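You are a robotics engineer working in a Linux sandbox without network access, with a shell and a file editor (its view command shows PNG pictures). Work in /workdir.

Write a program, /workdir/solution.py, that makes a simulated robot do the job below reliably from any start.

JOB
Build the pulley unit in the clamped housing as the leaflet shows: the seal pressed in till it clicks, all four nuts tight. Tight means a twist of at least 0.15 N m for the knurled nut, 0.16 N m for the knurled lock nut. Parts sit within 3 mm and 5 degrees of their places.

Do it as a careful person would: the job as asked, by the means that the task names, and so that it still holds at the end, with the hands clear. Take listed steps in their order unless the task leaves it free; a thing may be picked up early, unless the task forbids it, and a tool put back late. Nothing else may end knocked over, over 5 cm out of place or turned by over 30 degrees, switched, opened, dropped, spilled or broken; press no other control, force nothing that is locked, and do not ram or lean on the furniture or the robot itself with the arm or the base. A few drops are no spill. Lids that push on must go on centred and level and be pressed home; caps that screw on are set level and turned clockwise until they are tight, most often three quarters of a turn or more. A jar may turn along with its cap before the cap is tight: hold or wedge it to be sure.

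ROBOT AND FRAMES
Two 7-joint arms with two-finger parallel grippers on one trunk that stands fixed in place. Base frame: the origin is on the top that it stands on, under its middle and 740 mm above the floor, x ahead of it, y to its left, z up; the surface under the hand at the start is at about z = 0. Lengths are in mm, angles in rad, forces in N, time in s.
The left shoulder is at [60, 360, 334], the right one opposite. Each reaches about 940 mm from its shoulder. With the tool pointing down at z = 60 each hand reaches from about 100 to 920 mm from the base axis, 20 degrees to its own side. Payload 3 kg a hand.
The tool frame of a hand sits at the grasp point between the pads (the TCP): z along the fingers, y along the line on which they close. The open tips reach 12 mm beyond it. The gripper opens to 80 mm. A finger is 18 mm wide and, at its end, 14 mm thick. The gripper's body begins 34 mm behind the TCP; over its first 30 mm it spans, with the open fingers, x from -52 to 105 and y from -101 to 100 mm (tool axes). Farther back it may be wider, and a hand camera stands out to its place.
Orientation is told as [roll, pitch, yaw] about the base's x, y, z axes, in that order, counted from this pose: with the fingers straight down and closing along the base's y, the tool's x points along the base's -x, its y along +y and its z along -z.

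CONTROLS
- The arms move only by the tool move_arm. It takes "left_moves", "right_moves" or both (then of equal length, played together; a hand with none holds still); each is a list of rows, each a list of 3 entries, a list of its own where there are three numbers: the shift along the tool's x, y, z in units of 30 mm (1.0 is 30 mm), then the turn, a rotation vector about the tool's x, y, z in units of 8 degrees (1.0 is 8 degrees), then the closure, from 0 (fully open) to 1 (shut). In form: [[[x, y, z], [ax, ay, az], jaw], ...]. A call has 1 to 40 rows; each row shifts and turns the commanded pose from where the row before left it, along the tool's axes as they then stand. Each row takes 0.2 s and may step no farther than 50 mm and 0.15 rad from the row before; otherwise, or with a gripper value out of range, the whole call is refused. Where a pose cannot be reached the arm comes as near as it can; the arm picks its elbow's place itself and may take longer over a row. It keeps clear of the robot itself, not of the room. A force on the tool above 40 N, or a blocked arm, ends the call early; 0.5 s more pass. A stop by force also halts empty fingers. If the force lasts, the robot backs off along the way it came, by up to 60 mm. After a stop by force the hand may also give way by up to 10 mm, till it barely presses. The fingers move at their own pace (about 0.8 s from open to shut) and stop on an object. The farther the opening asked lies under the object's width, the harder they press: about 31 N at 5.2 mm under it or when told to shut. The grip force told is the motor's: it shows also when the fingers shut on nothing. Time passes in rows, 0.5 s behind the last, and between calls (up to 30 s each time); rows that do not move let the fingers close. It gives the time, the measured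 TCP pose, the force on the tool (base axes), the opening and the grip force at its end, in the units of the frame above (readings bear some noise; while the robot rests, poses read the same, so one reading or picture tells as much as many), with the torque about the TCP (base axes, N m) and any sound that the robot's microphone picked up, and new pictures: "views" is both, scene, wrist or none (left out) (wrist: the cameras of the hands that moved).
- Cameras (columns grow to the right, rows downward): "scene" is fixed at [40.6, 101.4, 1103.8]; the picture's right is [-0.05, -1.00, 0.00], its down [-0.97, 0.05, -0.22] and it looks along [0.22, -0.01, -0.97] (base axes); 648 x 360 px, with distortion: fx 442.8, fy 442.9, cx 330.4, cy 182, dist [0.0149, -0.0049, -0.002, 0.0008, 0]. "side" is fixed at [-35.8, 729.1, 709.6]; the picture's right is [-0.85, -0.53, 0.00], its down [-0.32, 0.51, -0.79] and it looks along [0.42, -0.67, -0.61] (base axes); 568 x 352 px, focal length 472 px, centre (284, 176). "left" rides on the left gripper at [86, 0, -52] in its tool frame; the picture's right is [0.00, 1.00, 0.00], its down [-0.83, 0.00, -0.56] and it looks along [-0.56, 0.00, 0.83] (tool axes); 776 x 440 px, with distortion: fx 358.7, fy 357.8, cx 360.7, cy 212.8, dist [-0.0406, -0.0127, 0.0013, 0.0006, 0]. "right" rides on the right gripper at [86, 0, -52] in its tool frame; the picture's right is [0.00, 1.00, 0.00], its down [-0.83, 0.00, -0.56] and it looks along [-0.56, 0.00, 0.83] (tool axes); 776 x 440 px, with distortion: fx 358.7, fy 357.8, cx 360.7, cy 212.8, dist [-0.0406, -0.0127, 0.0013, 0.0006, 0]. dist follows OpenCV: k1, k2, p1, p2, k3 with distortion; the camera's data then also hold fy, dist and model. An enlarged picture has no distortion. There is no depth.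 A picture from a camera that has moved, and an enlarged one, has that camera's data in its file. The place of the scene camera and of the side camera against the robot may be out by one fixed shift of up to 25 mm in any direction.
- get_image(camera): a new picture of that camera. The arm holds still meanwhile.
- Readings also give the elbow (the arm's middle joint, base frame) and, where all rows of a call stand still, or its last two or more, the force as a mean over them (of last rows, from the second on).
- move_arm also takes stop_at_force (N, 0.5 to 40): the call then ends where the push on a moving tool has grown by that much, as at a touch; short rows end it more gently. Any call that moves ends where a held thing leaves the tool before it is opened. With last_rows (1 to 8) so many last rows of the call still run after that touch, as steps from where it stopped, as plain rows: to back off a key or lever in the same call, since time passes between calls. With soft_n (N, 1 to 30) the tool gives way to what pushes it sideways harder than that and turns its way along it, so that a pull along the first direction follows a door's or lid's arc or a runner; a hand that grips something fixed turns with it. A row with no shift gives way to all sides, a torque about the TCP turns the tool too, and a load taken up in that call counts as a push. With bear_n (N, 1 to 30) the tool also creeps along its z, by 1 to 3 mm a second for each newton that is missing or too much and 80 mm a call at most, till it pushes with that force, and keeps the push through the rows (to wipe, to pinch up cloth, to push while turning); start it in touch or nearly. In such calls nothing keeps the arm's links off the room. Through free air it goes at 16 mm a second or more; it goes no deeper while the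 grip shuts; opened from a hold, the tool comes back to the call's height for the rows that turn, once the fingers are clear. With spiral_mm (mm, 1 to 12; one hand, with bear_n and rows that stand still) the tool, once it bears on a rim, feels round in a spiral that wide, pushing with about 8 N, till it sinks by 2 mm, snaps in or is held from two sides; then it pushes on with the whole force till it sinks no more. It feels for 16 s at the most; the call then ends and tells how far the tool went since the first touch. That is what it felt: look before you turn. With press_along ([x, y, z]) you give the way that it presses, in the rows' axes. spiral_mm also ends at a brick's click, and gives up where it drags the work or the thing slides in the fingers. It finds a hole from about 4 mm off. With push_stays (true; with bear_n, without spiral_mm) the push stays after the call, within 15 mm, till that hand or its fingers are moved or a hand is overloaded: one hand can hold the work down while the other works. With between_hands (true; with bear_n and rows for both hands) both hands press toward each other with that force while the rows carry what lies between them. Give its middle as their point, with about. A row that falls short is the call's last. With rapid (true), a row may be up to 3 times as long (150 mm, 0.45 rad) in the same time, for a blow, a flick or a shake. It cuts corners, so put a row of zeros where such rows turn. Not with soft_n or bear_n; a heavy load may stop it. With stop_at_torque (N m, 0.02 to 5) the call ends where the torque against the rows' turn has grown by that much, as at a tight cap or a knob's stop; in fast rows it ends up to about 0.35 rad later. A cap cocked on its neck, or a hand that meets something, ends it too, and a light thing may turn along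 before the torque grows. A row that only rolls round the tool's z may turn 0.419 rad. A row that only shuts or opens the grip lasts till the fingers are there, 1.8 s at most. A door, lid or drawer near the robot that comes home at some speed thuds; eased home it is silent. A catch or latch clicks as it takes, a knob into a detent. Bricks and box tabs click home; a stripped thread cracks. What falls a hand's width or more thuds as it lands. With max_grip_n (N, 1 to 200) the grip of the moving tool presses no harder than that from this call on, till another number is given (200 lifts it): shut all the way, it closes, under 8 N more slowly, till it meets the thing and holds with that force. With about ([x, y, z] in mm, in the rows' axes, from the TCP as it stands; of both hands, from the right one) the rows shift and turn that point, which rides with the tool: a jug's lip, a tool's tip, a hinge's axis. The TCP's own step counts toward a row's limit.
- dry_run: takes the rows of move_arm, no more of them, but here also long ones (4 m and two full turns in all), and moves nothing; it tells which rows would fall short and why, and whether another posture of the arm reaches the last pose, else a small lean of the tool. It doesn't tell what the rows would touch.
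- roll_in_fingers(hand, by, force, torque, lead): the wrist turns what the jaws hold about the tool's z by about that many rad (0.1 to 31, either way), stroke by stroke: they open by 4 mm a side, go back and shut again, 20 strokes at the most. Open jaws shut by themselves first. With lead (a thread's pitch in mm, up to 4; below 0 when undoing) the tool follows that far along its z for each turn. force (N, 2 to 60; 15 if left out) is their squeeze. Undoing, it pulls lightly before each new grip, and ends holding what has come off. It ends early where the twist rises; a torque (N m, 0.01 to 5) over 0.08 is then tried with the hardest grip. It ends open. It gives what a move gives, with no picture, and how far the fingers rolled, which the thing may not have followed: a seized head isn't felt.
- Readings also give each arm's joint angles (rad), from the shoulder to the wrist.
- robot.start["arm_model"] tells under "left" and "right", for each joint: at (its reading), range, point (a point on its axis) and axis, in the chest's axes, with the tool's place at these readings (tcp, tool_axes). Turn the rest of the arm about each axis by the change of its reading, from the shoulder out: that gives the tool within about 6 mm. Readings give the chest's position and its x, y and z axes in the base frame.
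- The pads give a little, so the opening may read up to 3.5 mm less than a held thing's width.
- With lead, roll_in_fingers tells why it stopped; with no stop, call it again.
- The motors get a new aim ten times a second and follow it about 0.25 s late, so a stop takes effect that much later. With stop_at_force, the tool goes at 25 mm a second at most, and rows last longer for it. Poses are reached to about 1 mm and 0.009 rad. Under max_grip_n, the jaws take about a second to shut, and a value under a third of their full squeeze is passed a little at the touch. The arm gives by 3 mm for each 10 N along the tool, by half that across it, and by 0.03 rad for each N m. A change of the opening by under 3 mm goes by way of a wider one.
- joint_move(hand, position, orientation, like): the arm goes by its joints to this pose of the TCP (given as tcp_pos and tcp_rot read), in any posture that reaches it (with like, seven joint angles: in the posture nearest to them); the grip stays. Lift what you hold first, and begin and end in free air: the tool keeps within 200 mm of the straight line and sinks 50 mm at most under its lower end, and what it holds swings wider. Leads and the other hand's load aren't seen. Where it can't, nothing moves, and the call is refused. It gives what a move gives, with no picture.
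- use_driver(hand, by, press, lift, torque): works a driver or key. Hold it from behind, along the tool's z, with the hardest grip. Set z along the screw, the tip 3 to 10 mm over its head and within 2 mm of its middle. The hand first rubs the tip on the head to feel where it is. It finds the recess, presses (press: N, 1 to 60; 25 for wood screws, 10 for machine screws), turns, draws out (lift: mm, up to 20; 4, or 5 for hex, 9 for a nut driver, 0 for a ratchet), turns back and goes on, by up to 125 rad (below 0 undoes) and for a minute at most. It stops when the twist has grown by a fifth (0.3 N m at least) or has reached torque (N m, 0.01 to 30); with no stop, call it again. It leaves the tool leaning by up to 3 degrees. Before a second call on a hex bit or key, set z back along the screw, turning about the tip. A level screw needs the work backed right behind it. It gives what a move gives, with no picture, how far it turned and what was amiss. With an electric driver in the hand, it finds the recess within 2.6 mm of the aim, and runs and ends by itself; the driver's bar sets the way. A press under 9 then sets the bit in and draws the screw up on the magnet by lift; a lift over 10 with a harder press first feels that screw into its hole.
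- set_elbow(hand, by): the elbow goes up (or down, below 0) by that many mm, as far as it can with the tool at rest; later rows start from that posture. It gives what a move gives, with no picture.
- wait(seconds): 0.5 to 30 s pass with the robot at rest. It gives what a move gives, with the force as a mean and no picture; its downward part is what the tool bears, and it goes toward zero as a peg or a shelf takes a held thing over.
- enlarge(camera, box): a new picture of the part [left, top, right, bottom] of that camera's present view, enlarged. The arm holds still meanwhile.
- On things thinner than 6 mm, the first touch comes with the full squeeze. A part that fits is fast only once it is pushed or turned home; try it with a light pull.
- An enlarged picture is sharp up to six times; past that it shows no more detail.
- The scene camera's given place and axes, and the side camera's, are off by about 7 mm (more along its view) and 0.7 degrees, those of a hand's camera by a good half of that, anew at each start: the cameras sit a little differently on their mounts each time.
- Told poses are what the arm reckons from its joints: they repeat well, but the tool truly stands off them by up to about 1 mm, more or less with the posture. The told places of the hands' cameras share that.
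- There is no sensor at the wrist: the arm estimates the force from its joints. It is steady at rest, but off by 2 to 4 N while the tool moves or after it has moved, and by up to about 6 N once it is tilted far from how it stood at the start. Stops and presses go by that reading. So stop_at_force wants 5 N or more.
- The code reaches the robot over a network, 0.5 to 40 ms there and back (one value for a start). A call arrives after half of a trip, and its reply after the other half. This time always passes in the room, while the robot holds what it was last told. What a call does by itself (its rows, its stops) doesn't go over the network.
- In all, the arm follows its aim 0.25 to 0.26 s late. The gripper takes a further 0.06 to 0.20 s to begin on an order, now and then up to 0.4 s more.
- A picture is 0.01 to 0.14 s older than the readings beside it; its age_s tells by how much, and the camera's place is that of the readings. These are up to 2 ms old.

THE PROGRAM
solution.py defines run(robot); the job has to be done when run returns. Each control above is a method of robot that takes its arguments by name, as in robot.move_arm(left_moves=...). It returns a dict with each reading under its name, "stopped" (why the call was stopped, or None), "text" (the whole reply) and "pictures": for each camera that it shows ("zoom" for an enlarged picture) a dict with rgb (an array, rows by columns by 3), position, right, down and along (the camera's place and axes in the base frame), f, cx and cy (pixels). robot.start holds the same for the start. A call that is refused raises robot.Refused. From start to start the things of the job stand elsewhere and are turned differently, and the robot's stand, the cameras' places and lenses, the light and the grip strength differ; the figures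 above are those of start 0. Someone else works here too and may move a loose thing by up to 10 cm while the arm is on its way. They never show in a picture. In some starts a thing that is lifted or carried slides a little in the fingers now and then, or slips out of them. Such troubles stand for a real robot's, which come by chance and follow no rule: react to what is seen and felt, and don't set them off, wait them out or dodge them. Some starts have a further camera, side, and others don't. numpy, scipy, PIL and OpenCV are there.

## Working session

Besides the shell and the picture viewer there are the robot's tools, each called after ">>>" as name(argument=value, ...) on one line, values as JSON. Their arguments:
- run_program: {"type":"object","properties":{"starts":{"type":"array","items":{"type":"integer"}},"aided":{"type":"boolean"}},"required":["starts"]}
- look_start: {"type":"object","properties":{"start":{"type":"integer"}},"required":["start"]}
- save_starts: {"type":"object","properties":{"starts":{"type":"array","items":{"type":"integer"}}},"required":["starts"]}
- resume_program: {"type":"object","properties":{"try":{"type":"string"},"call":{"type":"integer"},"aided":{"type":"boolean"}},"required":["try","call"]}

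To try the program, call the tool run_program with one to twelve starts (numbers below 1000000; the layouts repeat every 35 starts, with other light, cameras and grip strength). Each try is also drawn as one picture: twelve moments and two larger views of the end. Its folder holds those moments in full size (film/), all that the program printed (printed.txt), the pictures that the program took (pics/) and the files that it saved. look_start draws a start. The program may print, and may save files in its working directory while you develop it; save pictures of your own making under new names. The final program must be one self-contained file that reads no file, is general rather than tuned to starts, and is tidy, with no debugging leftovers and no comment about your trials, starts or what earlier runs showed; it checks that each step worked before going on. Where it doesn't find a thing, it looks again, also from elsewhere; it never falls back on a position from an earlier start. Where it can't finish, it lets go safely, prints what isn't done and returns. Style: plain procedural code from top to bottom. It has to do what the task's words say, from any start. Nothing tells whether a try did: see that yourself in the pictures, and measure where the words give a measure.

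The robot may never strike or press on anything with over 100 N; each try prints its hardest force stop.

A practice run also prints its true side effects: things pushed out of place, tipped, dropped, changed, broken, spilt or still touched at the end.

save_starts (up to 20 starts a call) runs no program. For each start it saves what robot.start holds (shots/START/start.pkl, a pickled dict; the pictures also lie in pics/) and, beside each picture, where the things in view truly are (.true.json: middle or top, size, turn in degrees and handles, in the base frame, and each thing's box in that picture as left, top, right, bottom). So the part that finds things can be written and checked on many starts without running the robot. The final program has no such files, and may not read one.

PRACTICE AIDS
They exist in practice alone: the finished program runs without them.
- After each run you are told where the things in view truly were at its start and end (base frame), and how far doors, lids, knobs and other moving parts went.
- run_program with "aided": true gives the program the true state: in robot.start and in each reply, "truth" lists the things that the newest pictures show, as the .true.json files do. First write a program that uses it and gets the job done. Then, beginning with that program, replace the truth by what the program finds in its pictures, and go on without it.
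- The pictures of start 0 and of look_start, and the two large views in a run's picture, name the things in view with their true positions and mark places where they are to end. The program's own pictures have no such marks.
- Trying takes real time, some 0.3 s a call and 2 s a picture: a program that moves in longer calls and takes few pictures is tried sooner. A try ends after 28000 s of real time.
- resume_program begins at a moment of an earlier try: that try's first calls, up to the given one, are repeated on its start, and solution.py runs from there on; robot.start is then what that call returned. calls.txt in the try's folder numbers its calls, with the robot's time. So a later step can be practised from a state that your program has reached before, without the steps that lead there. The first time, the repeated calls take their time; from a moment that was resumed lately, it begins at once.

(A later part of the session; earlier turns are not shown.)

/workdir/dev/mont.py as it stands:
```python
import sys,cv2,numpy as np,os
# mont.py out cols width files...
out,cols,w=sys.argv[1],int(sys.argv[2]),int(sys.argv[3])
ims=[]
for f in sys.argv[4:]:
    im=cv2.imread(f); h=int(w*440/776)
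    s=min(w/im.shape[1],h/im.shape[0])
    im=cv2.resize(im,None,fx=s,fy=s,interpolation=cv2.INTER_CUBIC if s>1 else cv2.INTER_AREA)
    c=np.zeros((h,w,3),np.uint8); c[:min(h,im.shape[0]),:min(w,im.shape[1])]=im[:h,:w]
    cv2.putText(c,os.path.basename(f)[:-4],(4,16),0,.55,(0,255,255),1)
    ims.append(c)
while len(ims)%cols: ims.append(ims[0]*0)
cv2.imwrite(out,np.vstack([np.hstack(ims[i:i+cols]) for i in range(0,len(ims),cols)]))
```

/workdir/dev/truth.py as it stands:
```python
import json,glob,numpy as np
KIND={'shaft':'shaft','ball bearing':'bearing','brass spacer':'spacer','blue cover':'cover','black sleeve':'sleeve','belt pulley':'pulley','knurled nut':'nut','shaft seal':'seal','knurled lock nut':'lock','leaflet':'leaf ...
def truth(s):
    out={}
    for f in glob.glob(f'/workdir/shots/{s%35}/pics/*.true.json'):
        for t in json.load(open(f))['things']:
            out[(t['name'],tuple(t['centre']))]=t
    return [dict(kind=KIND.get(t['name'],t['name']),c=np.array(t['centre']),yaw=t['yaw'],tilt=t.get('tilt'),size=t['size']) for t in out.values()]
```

View /workdir/tmp/t.png

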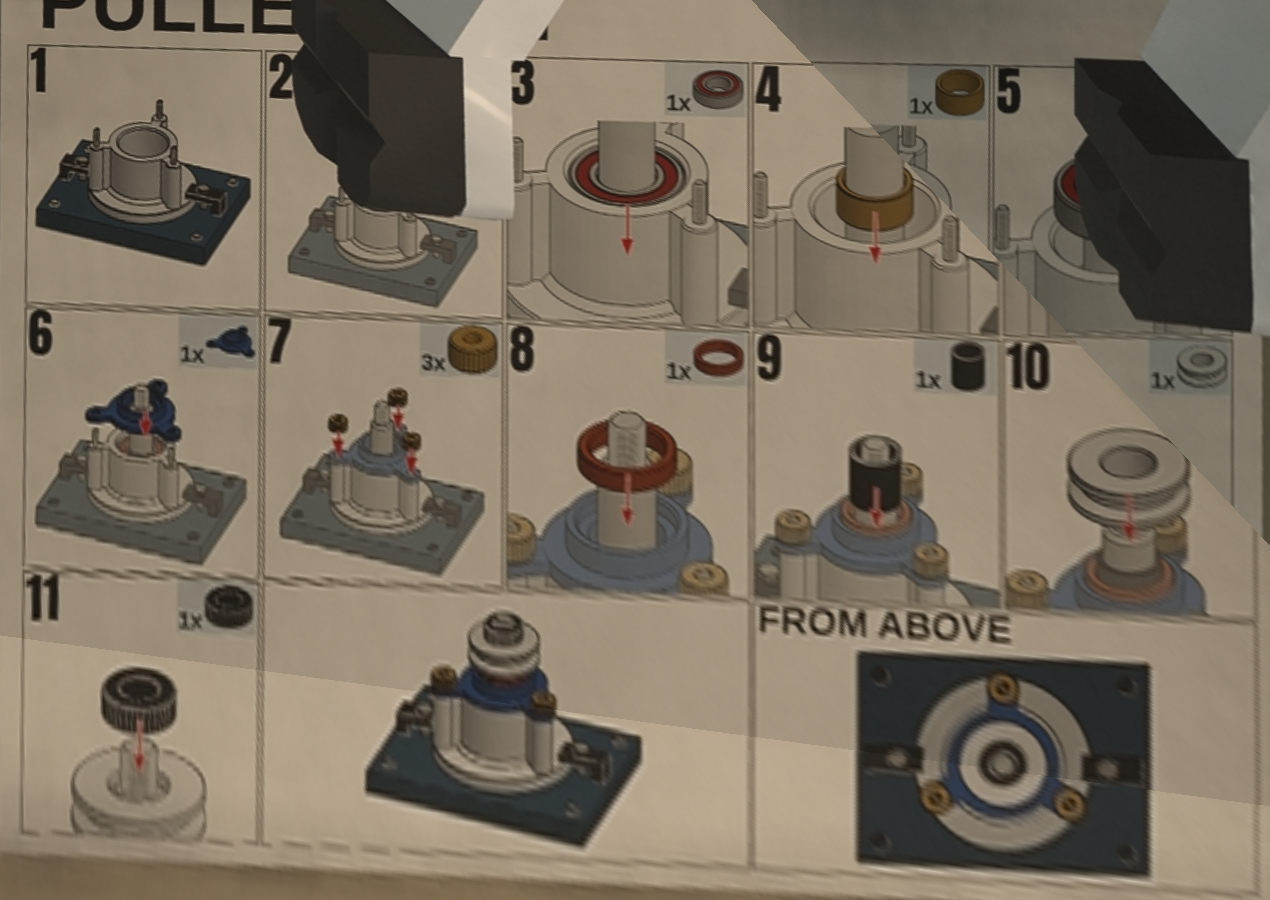

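```bash
cd /workdir; grep -rE "heard" runs/*/log.txt runs/*/printed.txt | cut -c1-230; for r in runs/01[0-8]*; do echo $r $(wc -l < $r/calls.txt) $(tail -1 $r/calls.txt); done; tail -40 runs/015_start8/printed.txt | cut -c1-200
```

```text
runs/023_start43/log.txt:    #265 720 move r [315.8, -73.8, 125.2, 0.84, 0.79] F[0.2, -1.5, 3.8] w32.6/0.0 heard: snap stopped in row 12 (right hand): the force on the tool changed by as much as was asked; the commanded pose now l
runs/023_start43/log.txt:    #379 944 move r [314.1, -75.2, 153.5, 1.58, 0.0] F[-0.1, -1.7, 0.4] w38.7/0.1 heard: pop
runs/015_start8/printed.txt:446 press108 r p[312.3 -78.  124.7] rot[-0.002, 0.78, 3.138] e[ 0.  -0.5  1.8] F[0.7, -0.9, 6.9] T[0.2, -0.08, -0.11] w32.6/0.4 heard: snap
runs/010_start8 145 145 177.8 s get_image
runs/011_start8 163 163 196.1 s enlarge
runs/012_start8 160 160 400.4 s enlarge
runs/013_start8 304 304 394.8 s enlarge
runs/014_start8 402 402 517.4 s enlarge
runs/015_start8 354 354 456.4 s enlarge
runs/016_start22 93 93 5.5 s dry_run
runs/017_start0 43 43 24.4 s get_image
runs/018_start0 64 64 56.4 s move_arm
409 mv r p[ 408.4 -366.6   41.3] rot[-0.008, 0.002, 0.0] e[ 0.  -0.1  0.3] F[1.6, -1.0, -0.1] T[0.29, 0.41, 0.31] w62.1/0.0
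410 mv r p[ 408.5 -366.8   16. ] rot[0.002, -0.004, 0.0] e[ 0.1 -0.3  0. ] F[-0.4, 0.3, -1.2] T[0.08, -0.05, 0.12] w62.1/0.1
411 grip r p[ 408.4 -366.8   15.9] rot[0.002, -0.004, 0.0] e[ 0.  -0.3 -0.1] F[0.1, 0.0, -0.9] T[0.1, -0.03, 0.1] w40.6/34.2
413 mv r p[ 408.6 -366.4  230. ] rot[0.002, -0.002, 0.0] e[0.2 0.1 0. ] F[-0.1, -0.6, -0.1] T[0.32, 0.23, 0.05] w40.6/33.8
in hand seal 0.83 top [-0.01 -0.82 -6.12] [-0.55  0.72  0.  ] 0.88
416 mv r p[313.7 -76.8 230.3] rot[0.0, 0.003, 0.002] e[-0.6 -0.1  0.3] F[-0.1, -1.4, -1.4] T[0.3, -0.04, 0.22] w40.6/33.9
417 mv r p[314.5 -76.7 181.2] rot[-0.002, -0.002, -0.003] e[ 0.2 -0.   0.1] F[0.8, -2.2, -1.3] T[0.37, 0.29, 0.12] w40.6/33.3
418 mv r p[314.4 -76.6 156.4] rot[0.005, 0.003, 0.005] e[0.1 0.1 0.3] F[-0.6, -1.1, -0.8] T[0.23, 0.03, 0.25] w40.6/34.3
420 mv r p[314.3 -76.6 133.5] rot[-0.003, 0.003, -0.006] e[-0.   0.1 -0.6] F[0.5, -0.9, -1.0] T[0.16, 0.13, 0.14] w40.6/33.9
423 down r p[314.6 -76.5 123.3] rot[-0.003, -0.002, 0.0] e[0.3 0.2 3.3] F[-0.5, -0.7, -0.5] T[0.13, 0.0, 0.13] w40.6/35.0 stopped in row 14 (right hand): the force on the tool changed by as much as wa
425 open r p[314.6 -76.6 123.3] rot[-0.003, -0.002, 0.0] e[ 0.  -0.1  0. ] F[-0.3, -0.9, -0.2] T[0.13, 0.01, 0.11] w51.7/0.1
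426 mv r p[313.9 -78.  199.7] rot[-0.003, -0.003, 0.0] e[-0.4 -0.5 -0.3] F[-0.6, -1.0, -0.6] T[0.25, 0.11, 0.14] w51.7/0.1
429 mv r p[313.8 -77.8 199.6] rot[0.002, -0.002, 1.572] e[-0.5 -0.3 -0.4] F[0.5, -1.9, 0.0] T[0.32, 0.09, 0.02] w51.7/0.1
433 mv r p[313.  -78.  205.5] rot[0.002, 0.778, -3.14] e[ 0.7 -0.5  0.6] F[0.2, 0.0, -0.1] T[0.22, -0.25, -0.21] w32.6/0.0
435 mv r p[312.1 -77.  164.7] rot[-0.002, 0.787, 3.14] e[-0.2  0.5 -0.2] F[0.0, -0.7, 0.6] T[0.38, -0.21, -0.24] w32.6/0.1
437 mv r p[312.6 -77.6 136.2] rot[-0.002, 0.778, 3.138] e[ 0.3 -0.1 -0.7] F[0.6, -0.3, 2.1] T[0.19, 0.05, -0.11] w32.6/0.0
438 press120 r p[312.5 -77.8 135.1] rot[-0.002, 0.778, 3.138] e[ 0.2 -0.3  0.2] F[0.9, -0.2, 2.2] T[0.2, 0.02, -0.18] w32.6/0.1
    edge [  0.2  -0.3 120.2]
440 press118 r p[312.6 -77.9 133.2] rot[-0.002, 0.778, 3.138] e[ 0.3 -0.4  0.3] F[0.6, -0.4, 2.1] T[0.26, -0.09, -0.17] w32.6/0.2
    edge [  0.3  -0.4 118.3]
441 press116 r p[312.4 -77.9 130.9] rot[-0.002, 0.778, 3.138] e[ 0.1 -0.4  0. ] F[0.4, -0.2, 0.8] T[0.26, -0.1, -0.2] w32.6/0.0
    edge [ 1.00e-01 -4.00e-01  1.16e+02]
442 press114 r p[312.5 -77.9 128.8] rot[-0.002, 0.778, 3.138] e[ 0.2 -0.4 -0.1] F[-0.5, -1.2, 1.2] T[0.38, -0.15, -0.13] w32.6/0.0
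    edge [  0.2  -0.4 113.9]
444 press112 r p[312.4 -77.9 127.1] rot[-0.002, 0.778, 3.138] e[ 0.1 -0.4  0.2] F[-0.1, -0.7, 2.0] T[0.31, -0.04, -0.07] w32.6/0.1
    edge [ 1.000e-01 -4.000e-01  1.122e+02]
445 press110 r p[312.4 -77.6 125.7] rot[-0.002, 0.78, 3.138] e[ 0.1 -0.1  0.8] F[0.1, -0.4, 4.1] T[0.22, -0.08, -0.06] w32.6/0.0
    edge [ 1.000e-01 -1.000e-01  1.108e+02]
446 press108 r p[312.3 -78.  124.7] rot[-0.002, 0.78, 3.138] e[ 0.  -0.5  1.8] F[0.7, -0.9, 6.9] T[0.2, -0.08, -0.11] w32.6/0.4 heard: snap
    edge [  0.   -0.5 109.8]
448 press106 r p[312.3 -78.  124.6] rot[-0.005, 0.784, 3.136] e[ 0.  -0.5  3.7] F[-0.9, -2.7, 15.1] T[0.22, -0.14, -0.07] w32.6/0.2
    edge [  0.   -0.5 109.7]
449 press104 r p[312.3 -78.  124.5] rot[-0.007, 0.785, 3.135] e[ 0.  -0.5  5.6] F[-1.5, -4.7, 21.8] T[0.25, -0.17, -0.11] w32.6/0.1
    edge [  0.   -0.5 109.6]
450 press102 r p[312.2 -78.  124.5] rot[-0.007, 0.787, 3.135] e[-0.1 -0.5  7.6] F[-1.7, -5.2, 25.5] T[0.25, -0.15, -0.11] w32.6/0.1
    edge [-1.000e-01 -5.000e-01  1.096e+02]
452 press100 r p[312.2 -78.  124.4] rot[-0.009, 0.789, 3.133] e[-0.1 -0.5  9.5] F[-2.1, -6.5, 31.6] T[0.21, -0.23, -0.09] w32.6/0.0
    edge [-1.000e-01 -5.000e-01  1.095e+02]
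454 mv r p[312.2 -77.  195.1] rot[0.0, 0.77, 3.14] e[-0.1  0.5 -9.8] F[-0.5, -1.3, 0.3] T[0.27, -0.04, -0.09] w32.6/0.0
456 mv r p[315.2 -77.3 199.8] rot[0.009, -0.002, -3.136] e[ 0.9  0.2 -0.2] F[0.6, -0.9, -0.2] T[0.32, 0.14, 0.01] w79.8/0.1
```

View /workdir/runs/023_start43/film.png

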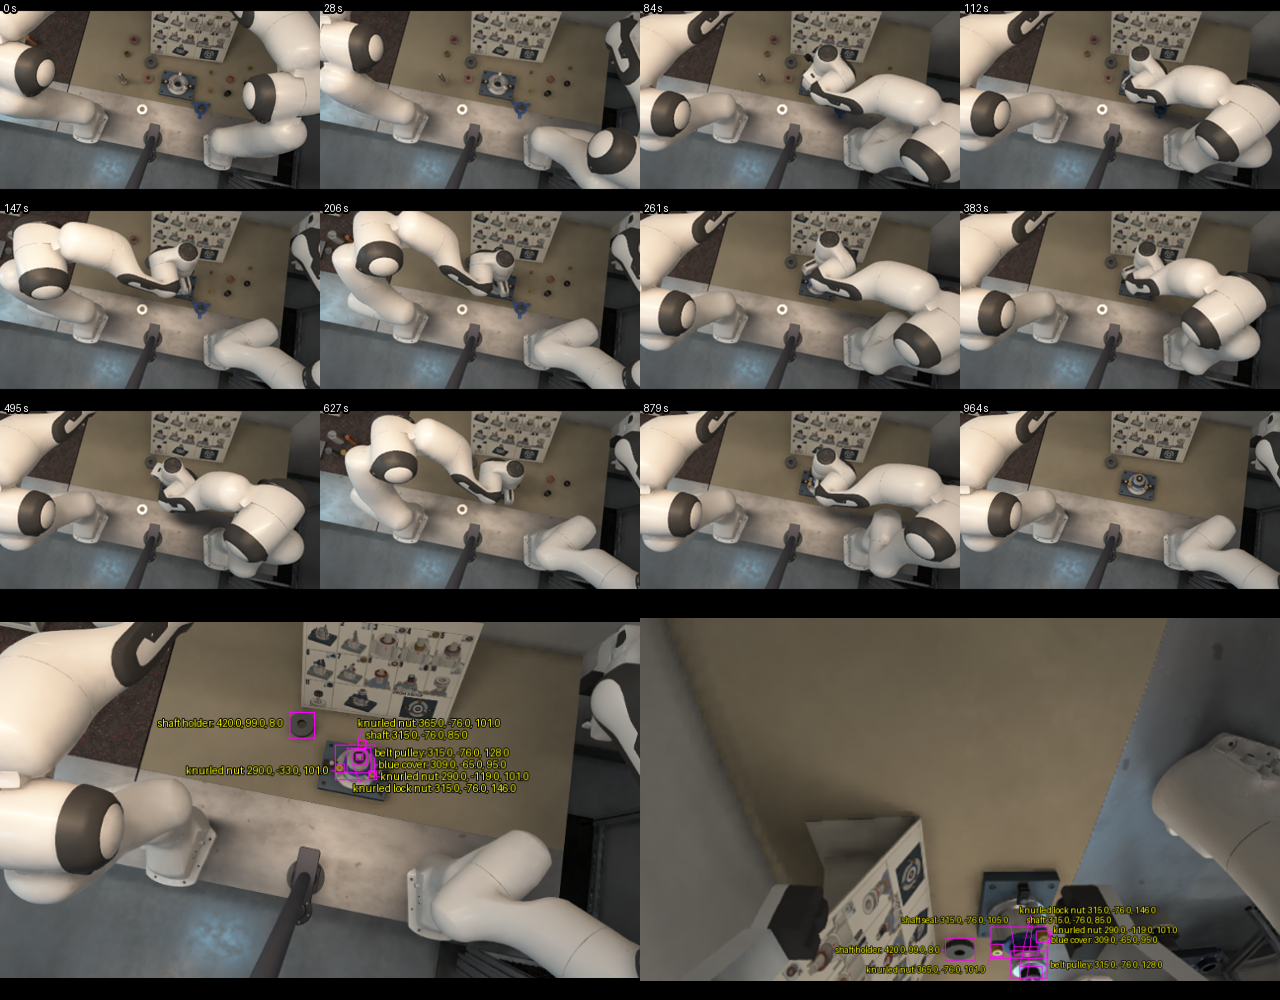

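```bash
cd /workdir; for s in 36 46; do tail -12 runs/023_start$s/log.txt | cut -c1-420; cat runs/023_start$s/printed.txt; done; sed -n 1,60p runs/016_start22/printed.txt | cut -c1-260 | head -30; python - <<'E'
import sys;sys.path.insert(0,'dev')
from truth import truth
import numpy as np
for n in range(35):
    T=truth(n)
    near=[(t['kind'],t['c'][:2].astype(int).tolist(),int(min(np.hypot(t['c'][0]-60,t['c'][1]-s*360) for s in(1,-1)))) for t in T if t['kind'] not in('leaflet','holder') and min(np.hypot(t['c'][0]-60,t['c'][1]-s*360) for s in(1,-1))<215]
    print(n,near)
E
```

```text
height spacer 48.5 0.48 [45, 47, 47, 46, 46, 44, 42, 40, 40, 38, 39, 37, 33, 29, 24, 13, 7, 3, 4, 0, 0, -1, -2, 0, 1, 4, 8, 11, 17, 15, 15, 16, 15, 15, 15, 15, 14, 10, 9, 7, 11, 14, 13, 14, 15, 13, 14, 13, 13, 13, 11, 3, 3]
    #115 190 move l [469.8, 379.5, 330.7, -1.57, 0.0] F[1.9, -0.3, -1.4] w80.0/0.0
grasp bearing right [138.75, 207.25, 17.64, 1.73, -0.08] 2.51 [88.44]
    #116 198 move r [139.0, 202.5, 108.1, 1.74, -0.08] F[1.5, 1.4, -0.3] w80.0/0.1
    #117 pic
locate bearing 0.99 [139.62, 207.13, -0.05, 0.0] 0.56 [0.87, -0.12, -0.05]
    #118 199 move r [140.1, 204.8, 64.2, 1.74, -0.08] F[0.2, 2.4, 0.9] w68.0/0.0
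    #119 201 move r [139.7, 206.9, 40.0, 1.73, -0.08] F[0.8, 1.8, -0.3] w68.0/0.1
    #120 203 move r [139.8, 207.3, 18.3, 1.74, -0.07] F[-0.2, 1.4, 0.5] w68.0/0.1
    #121 204 move r [139.9, 207.3, 18.2, 1.73, -0.07] F[0.0, 1.3, 0.8] w51.1/30.6
    #122 205 move r [138.9, 207.2, 38.9, 1.74, -0.08] F[0.1, 0.6, -1.8] w51.1/30.6
    #123 213 move r [471.4, -519.6, 329.1, 1.57, 0.0] F[1.1, 1.0, -1.7] w51.1/30.8
Not done: the arm cannot bring the part over the housing
part shaft [182.25, 292.75, 0.0] 0 0.54
    #107 130 move l [471.1, 379.4, 330.1, -1.57, -0.01] F[0.8, -1.4, -0.5] w80.0/0.1
grasp shaft right [182.25, 292.75, 118.64, 2.19, -0.08] 7.16 [112.26]
    #108 137 move r [186.5, 288.9, 208.4, 2.18, -0.08] F[-0.1, 1.9, 1.0] w80.0/0.0
    #109 pic
locate shaft 0.54 [181.81, 292.61, -0.0, 0.0] 0.6 [-0.44, -0.14, -0.0]
    #110 138 move r [183.1, 291.4, 165.6, 2.19, -0.07] F[1.1, 1.4, 0.7] w40.8/0.1
    #111 140 move r [180.8, 292.6, 140.2, 2.19, -0.08] F[-1.1, 0.8, -0.2] w40.8/0.2
    #112 142 move r [182.4, 292.5, 119.1, 2.19, -0.07] F[-0.5, 0.8, -0.1] w40.8/0.0
    #113 143 move r [182.5, 292.5, 119.2, 2.19, -0.08] F[-0.6, 0.8, 0.4] w24.8/25.1
    #114 145 move r [181.1, 292.9, 140.1, 2.18, -0.07] F[0.9, 1.4, -5.5] w24.8/25.0
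    #115 146 move r [181.8, 292.3, 203.0, 2.18, -0.07] F[-1.2, 1.0, -6.2] w24.8/25.0 right hand out of reach, approached as far as the arm can: row 2 (row 2: the arm would meet the other arm; short by 13.0 mm and 0.0 rad)
Not done: the arm cannot bring the part over the housing
2 mv l p[399.4 399.4 349.6] rot[-0.004, -0.004, 0.0] e[-0.6 -0.6 -0.4] F[0.1, 1.1, -0.4] T[-0.07, -0.01, -0.08] w80.0/0.1
4 mv r p[ 399.6 -360.   330.6] rot[0.004, -0.002, 0.001] e[-0.4  0.   0.6] F[1.7, 0.3, -0.9] T[-0.05, 0.43, -0.32] w80.0/0.1
5 mv r p[ 380.6 -360.3  200. ] rot[0.0, 0.0, 0.0] e[ 0.6 -0.3  0. ] F[1.4, -0.2, -1.5] T[-0.27, 0.32, 0.01] w80.0/0.0
    right hand would fall short: row 2, 3 (row 2: joint 2, 4 at its end (1 is at the shoulder); short by 50.0 mm and 0.07 rad; another posture of the arm reaches the last pose) ['stopped', 'right hand would fall short', 'pictures']
-0.6 250  - ok ok ok ok ok ok ok ok
    right hand would fall short: row 2, 3 (row 2: the arm would meet the robot's body; short by 108.0 mm and 0.157 rad; another posture of the arm reaches the last pose) ['stopped', 'right hand would fall short', 'pictures']
-0.6 220  - ok ok ok ok - ok ok ok
    right hand would fall short: row 2, 3 (row 2: the arm would meet the robot's body; short by 137.0 mm and 0.192 rad; no clear posture reaches the last pose from here; it does with the tool turned by [0.14, 0.209, 0.0] rad about the base axes) ['stopped', 'r
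-0.6 190  - - ok ok ok - ok ok ok
    right hand would fall short: row 2, 3 (row 2: the arm would meet the robot's body; short by 158.0 mm and 0.209 rad; no clear posture reaches the last pose from here; it does with the tool turned by [0.297, 0.436, 0.0] rad about the base axes) ['stopped', '
-0.6 160  - - - ok ok - - ok ok
    right hand would fall short: row 2, 3 (row 2: the arm would meet the robot's body; short by 177.0 mm and 0.209 rad; no clear posture reaches the last pose from here) ['stopped', 'right hand would fall short', 'pictures']
    every row is in reach ['stopped', 'every row is in reach', 'pictures']
-0.6 130  - - - - ok - - ok ok
    right hand would fall short: row 2, 3 (row 2: the arm would meet the robot's body; short by 23.0 mm and 0.0 rad; another posture of the arm reaches the last pose) ['stopped', 'right hand would fall short', 'pictures']
0 250  - ok ok ok ok ok ok ok ok
    right hand would fall short: row 2, 3 (row 2: the arm would meet the robot's body; short by 60.0 mm and 0.0 rad; another posture of the arm reaches the last pose) ['stopped', 'right hand would fall short', 'pictures']
0 220  - ok ok ok ok - ok ok ok
    right hand would fall short: row 2, 3 (row 2: the arm would meet the robot's body; short by 97.0 mm and 0.0 rad; no clear posture reaches the last pose from here; it does with the tool turned by [0.0, 0.262, 0.0] rad about the base axes) ['stopped', 'right
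0 190  - - ok ok ok - ok ok ok
    right hand would fall short: row 2, 3 (row 2: the arm would meet the robot's body; short by 123.0 mm and 0.0 rad; no clear posture reaches the last pose from here) ['stopped', 'right hand would fall short', 'pictures']
0 160  - - - ok ok - - ok ok
    right hand would fall short: row 2, 3 (row 2: the arm would meet the robot's body; short by 148.0 mm and 0.0 rad; no clear posture reaches the last pose from here) ['stopped', 'right hand would fall short', 'pictures']
    right hand would fall short: row 3 (row 3: the arm would meet the robot's body; short by 6.0 mm and 0.0 rad; no clear posture reaches the last pose from here; it does with the tool turned by [-0.122, 0.192, 0.14] rad about the base axes) ['stopped', 'right
0 130  - - - - - - - ok ok
{'at': [0.15778, -0.32568, 0.17767, 2.41205, 0.0651, 1.05139, 0.29391], 'range': [[-2.86234, 2.86234], [-1.72788, 1.72788], [-2.86234, 2.86234], [0.10472, 3.03687], [-2.86234, 2.86234], [-0.57596, 3.12414], [-3.64774, 2.07694]], 'point': [[60.0, -360.0, 0.0], 
0 []
1 [('bearing', [139, 207], 172), ('nut', [212, -233], 198), ('seal', [224, -482], 204)]
2 []
3 [('cover', [210, -297], 162), ('pulley', [158, 244], 151)]
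4 []
5 []
6 [('bearing', [261, 409], 206), ('nut', [201, -484], 187)]
7 [('sleeve', [263, -386], 204)]
8 []
9 []
10 [('pulley', [212, 265], 179)]
11 [('shaft', [182, 293], 139), ('cover', [203, -276], 165), ('sleeve', [192, -413], 142)]
12 [('nut', [221, -391], 163), ('nut', [178, -183], 212)]
13 [('nut', [184, -441], 148), ('nut', [190, -259], 164), ('nut', [105, -198], 168)]
14 [('nut', [200, -239], 185)]
15 [('pulley', [170, 176], 214), ('nut', [235, -392], 177)]
16 [('cover', [215, -237], 197)]
17 [('bearing', [222, 289], 176), ('nut', [232, -407], 178)]
18 [('cover', [175, -237], 168), ('pulley', [182, 232], 176)]
19 [('shaft', [215, 270], 179), ('sleeve', [265, -387], 206), ('nut', [156, -222], 168)]
20 [('bearing', [204, 308], 153)]
21 [('sleeve', [225, -307], 173)]
22 [('bearing', [77, 222], 139), ('nut', [183, -409], 132)]
23 [('pulley', [183, 221], 185)]
24 [('pulley', [161, 213], 178), ('lock', [247, -362], 187)]
25 [('bearing', [233, 311], 179)]
26 [('cover', [265, -300], 213), ('pulley', [248, 345], 188)]
27 []
28 [('sleeve', [156, -184], 200), ('pulley', [259, 284], 213)]
29 [('shaft', [225, 249], 198)]
30 [('pulley', [180, 189], 208), ('seal', [246, -310], 192)]
31 []
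32 [('pulley', [241, 380], 182)]
33 []
34 [('cover', [228, -374], 168)]
```

```bash
cd /workdir; ls runs/023_start36/*.jpg | head -4; grep -E "in hand shaft|locate shaft|height shaft" runs/02[123]*/log.txt; python dev/mont.py tmp/m.png 2 640 runs/023_start43/0073_hand.jpg $(ls runs/023_start36/*hand.jpg | head -1) runs/023_start43/0066_loc.jpg runs/023_start43/0081_seat.jpg
```

```text
runs/023_start36/0067_loc.jpg
runs/023_start36/0074_hand.jpg
runs/023_start36/0082_seat.jpg
runs/023_start36/0084_loc.jpg
runs/023_start36/log.txt:locate shaft 0.45 [172.13, -110.46, -0.01, 0.0] 0.48 [0.38, 1.79, -0.01]
runs/023_start36/log.txt:in hand shaft 0.31 [-4.83, 1.17, 1.7, 4.13, -0.0] 0.37 y 0.81
runs/023_start36/log.txt:height shaft 13 0.57 [18, 27, 34, 45, 55, 56, 39, 17, 21, 19, 21, 15, 18]
runs/023_start43/log.txt:locate shaft 0.65 [279.23, 221.29, -0.01, 0.0] 0.56 [-2.02, 0.54, -0.01]
runs/023_start43/log.txt:in hand shaft 0.38 [5.16, 0.64, 4.8, -8.31, -0.0] 0.53 y 0.91
runs/023_start43/log.txt:height shaft 11 0.52 [17, 16, 37, 46, 51, 46, 11, 8, 15, 15, 15, 17, 17]
runs/023_start46/log.txt:locate shaft 0.54 [181.81, 292.61, -0.0, 0.0] 0.6 [-0.44, -0.14, -0.0]
```

View /workdir/tmp/m.png

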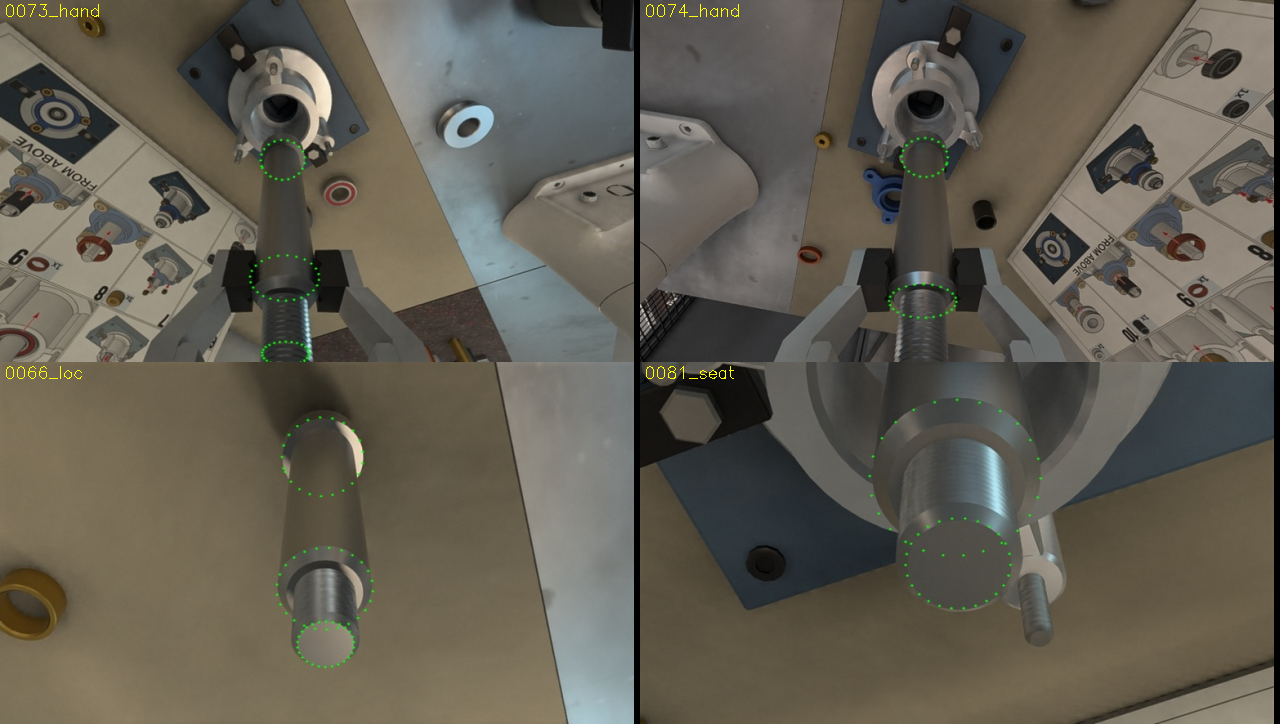

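```bash
cd /workdir; ls runs/00[4-6]*/pics | head -70; ls runs/023_start43/pics | sed -n 1,200p | grep -v json | tr '\n' ' ' | cut -c1-900; grep -n "shaft" runs/00[7-9]*/solution.py runs/010*/solution.py | head -40
```

```text
runs/004_start12/pics:
000_left.json
000_left.png
000_right.json
000_right.png
000_scene.json
000_scene.png
000_side.json
000_side.png
003_left.json
003_left.png
004_zoom.json
004_zoom.png
007_left.json
007_left.png
008_zoom.json
008_zoom.png
009_zoom.json
009_zoom.png
010_scene.json
010_scene.png
011_side.json
011_side.png
013_left.json
013_left.png
014_zoom.json
014_zoom.png

runs/005_start12/pics:
000_left.json
000_left.png
000_right.json
000_right.png
000_scene.json
000_scene.png
000_side.json
000_side.png
004_zoom.json
004_zoom.png
006_zoom.json
006_zoom.png
008_zoom.json
008_zoom.png
011_zoom.json
011_zoom.png
013_zoom.json
013_zoom.png
016_zoom.json
016_zoom.png
018_zoom.json
018_zoom.png
021_zoom.json
021_zoom.png
024_zoom.json
024_zoom.png
027_zoom.json
027_zoom.png
029_zoom.json
029_zoom.png
031_zoom.json
031_zoom.png
034_zoom.json
034_zoom.png
036_zoom.json
036_zoom.png
038_zoom.json
038_zoom.png
041_zoom.json
041_zoom.png
045_zoom.json
000_left.png 000_right.png 000_scene.png 000_side.png 005_zoom.png 006_zoom.png 007_zoom.png 008_zoom.png 010_zoom.png 011_zoom.png 012_zoom.png 013_zoom.png 015_zoom.png 016_zoom.png 017_zoom.png 018_zoom.png 021_zoom.png 022_zoom.png 023_zoom.png 024_zoom.png 026_zoom.png 027_zoom.png 028_zoom.png 029_zoom.png 031_zoom.png 032_zoom.png 033_zoom.png 034_zoom.png 037_zoom.png 038_zoom.png 039_zoom.png 040_zoom.png 042_zoom.png 043_zoom.png 044_zoom.png 045_zoom.png 049_zoom.png 052_zoom.png 054_zoom.png 057_zoom.png 059_zoom.png 063_zoom.png 066_zoom.png 068_zoom.png 071_zoom.png 073_zoom.png 078_zoom.png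 087_zoom.png 098_zoom.png 103_zoom.png 112_zoom.png 121_zoom.png 124_zoom.png 134_zoom.png 141_zoom.png 145_zoom.png 154_zoom.png 162_zoom.png 165_zoom.png 174_zoom.png 182_zoom.png 187_zoom.png 196_zoom.png 203_zoom.png 225_zoom.png 228_zoom.png 237_zoom.png 244_zoom.png 264_zoom.png 2
runs/008_start8/solution.py:82: shaft=np.vstack([circle(6.5,146),circle(12.5,122.5),circle(16,24)]))
runs/008_start8/solution.py:166:    h='left';c=T['shaft'][0]
runs/008_start8/solution.py:168:    c,_=locate(h,'shaft',c,name='shaft.png')
runs/009_start8/solution.py:82: shaft=np.vstack([circle(6.5,146),circle(12.5,122.5),circle(16,24)]))
runs/010_start8/solution.py:81: shaft=np.vstack([circle(6.5,146),circle(12.5,122.5),circle(16,24)]))
```

```bash
cd /workdir; sed -n 160,200p runs/008_start8/solution.py; grep -vE "^\s*$" runs/008_start8/printed.txt | tail -22 | cut -c1-170; python dev/mont.py tmp/m.png 3 430 runs/004_start12/pics/004_zoom.png runs/004_start12/pics/008_zoom.png runs/004_start12/pics/009_zoom.png runs/004_start12/pics/014_zoom.png runs/023_start43/pics/052_zoom.png runs/023_start43/pics/057_zoom.png
```

```text
    T={}
    for t in robot.start['truth']: T.setdefault(t['name'],[]).append(np.array(t['centre'])*[1,1,0])
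    sc,H,_=search(prepare(robot.start['pictures']['scene'],'scene'),HOUSING,np.array([320,0,0.]),300,3.); print(sc,H)
    move('left',[450,350,350]); move('right',[450,-300,350])
    calibrate('right',H); move('right',[400,-350,300],upright(.5))
    calibrate('left',H)
    h='left';c=T['shaft'][0]
    move(h,c+[0,0,230],upright(-1.2),rest=2)
    c,_=locate(h,'shaft',c,name='shaft.png')
    move(h,c+[0,0,118],width=50,rest=2); shoot(h)
    move(h,width=0)
    move(h,c+[0,0,240],rest=2); shoot(h)
    H=rig['house'][h]
    move(h,H+[0,0,240],rest=2); shoot(h)
    move(h,H+[0,0,146],rest=2); shoot(h)
    move(h,H+[0,0,120],step=1,stop_at_force=5,tag='touch')
    for i in range(10):
        move(h,R=turn_z(-.17)@rig['aim'][h][1],turn=.02,bear_n=6,tag='turn')
    shoot(h)
29 cal l p[313.6 -80.1 190.7] rot[0.004, 0.0, -3.138] e[ 0.6 -1.1  0.7] F[-0.8, -1.4, -0.7] T[0.07, 0.02, -0.02] w80.0/0.0
31 cal l p[276.7 -86.5 230.1] rot[0.005, 0.604, -2.964] e[ 0.3 -1.1  0.1] F[0.5, -1.7, -1.9] T[0.1, -0.03, 0.18] w80.0/0.0
36 cal l p[314.1 -79.6 191. ] rot[-0.004, -0.004, 0.002] e[ 1.1 -0.6  1. ] F[-0.9, 0.4, 0.8] T[-0.2, 0.0, -0.03] w80.0/0.0
cal left [1.35, 0.22, -6.97, 0.24, -0.36, -0.15, 314.56, -76.79, 0.38, 0.21] 0.7794019933554818
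40 mv l p[279.2 220.3 229.9] rot[-0.002, -0.005, -1.199] e[-0.8 -0.7 -0.1] F[-0.4, -2.0, -0.7] T[0.11, -0.05, -0.04] w80.0/0.2
locate shaft 0.32 [ 2.8008e+02  2.2090e+02  5.0000e-02 -0.0000e+00] 0.24
41 mv l p[279.5 220.4 118.4] rot[-0.002, -0.005, -1.199] e[-0.6 -0.5  0.4] F[0.7, 1.6, -1.7] T[-0.24, 0.02, 0.06] w49.9/0.1
43 mv l p[279.5 220.5 118.4] rot[-0.002, -0.005, -1.199] e[-0.6 -0.4  0.4] F[1.4, 0.8, -0.8] T[-0.16, 0.04, 0.07] w24.6/34.5
44 mv l p[279.9 220.9 240.2] rot[0.0, 0.002, -1.199] e[-0.2  0.   0.2] F[-0.5, -0.6, -6.7] T[-0.01, -0.07, -0.2] w24.6/34.1
47 mv l p[314.4 -76.7 240.3] rot[0.0, 0.0, -1.199] e[-0.2  0.1 -0.1] F[-0.1, -0.4, -6.0] T[-0.15, 0.13, -0.05] w24.6/33.3
49 mv l p[314.1 -77.2 146.6] rot[0.0, 0.0, -1.199] e[-0.5 -0.4  0.2] F[-0.2, 0.3, -5.4] T[-0.14, -0.03, -0.05] w24.6/34.7
52 touch l p[314.8 -77.1 138.2] rot[0.002, 0.0, -1.199] e[ 0.2 -0.3 17.8] F[0.2, -1.2, -4.4] T[0.03, -0.04, 0.15] w24.6/34.1 stopped in row 11 (left hand): the force on t
53 turn l p[314.9 -77.5 136.7] rot[0.0, 0.0, -1.368] e[ 0.1 -0.4 -1.5] F[-1.1, -0.6, -0.9] T[-0.15, 0.03, -0.09] w24.6/33.9
54 turn l p[314.8 -77.4 133.9] rot[0.004, 0.0, -1.524] e[-0.1  0.1 -1. ] F[-0.3, -0.6, -0.5] T[0.0, -0.05, 0.37] w24.6/33.8
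56 turn l p[314.4 -77.1 133.7] rot[0.004, -0.002, -1.707] e[-0.4  0.3  1.6] F[2.5, -0.4, -1.2] T[0.05, -0.1, 0.1] w24.6/33.9
57 turn l p[314.7 -76.9 131.6] rot[0.002, -0.002, -1.866] e[ 0.3  0.2 -0.3] F[-0.6, -0.5, 0.4] T[-0.07, 0.08, 0.37] w24.6/34.1
58 turn l p[314.6 -77.  130.9] rot[0.002, -0.002, -2.045] e[-0.1 -0.1  1.1] F[-0.1, 0.2, -1.0] T[-0.16, -0.29, 0.1] w24.6/34.1
60 turn l p[314.7 -76.9 130.9] rot[0.0, -0.004, -2.212] e[0.1 0.1 1.8] F[-1.8, 0.8, -0.2] T[-0.19, -0.11, 0.33] w24.8/33.8
61 turn l p[314.2 -77.  130.7] rot[0.002, -0.002, -2.388] e[-0.5 -0.1  1.6] F[-1.1, 1.1, 0.0] T[-0.31, -0.07, 0.11] w24.6/33.8
62 turn l p[314.5 -76.8 130.6] rot[0.0, -0.002, -2.553] e[0.3 0.2 1.7] F[-0.2, 0.9, -0.8] T[-0.44, 0.08, 0.26] w24.8/33.5
64 turn l p[314.4 -76.7 130.5] rot[-0.002, -0.002, -2.726] e[-0.1  0.1  1.7] F[0.0, 0.6, 3.1] T[-0.03, 0.18, 0.2] w24.5/34.5
65 turn l p[314.3 -76.9 130.4] rot[-0.003, -0.005, -2.895] e[-0.1 -0.2  1.7] F[-1.7, 2.8, 0.0] T[-0.01, 0.01, 0.13] w24.8/33.9
```

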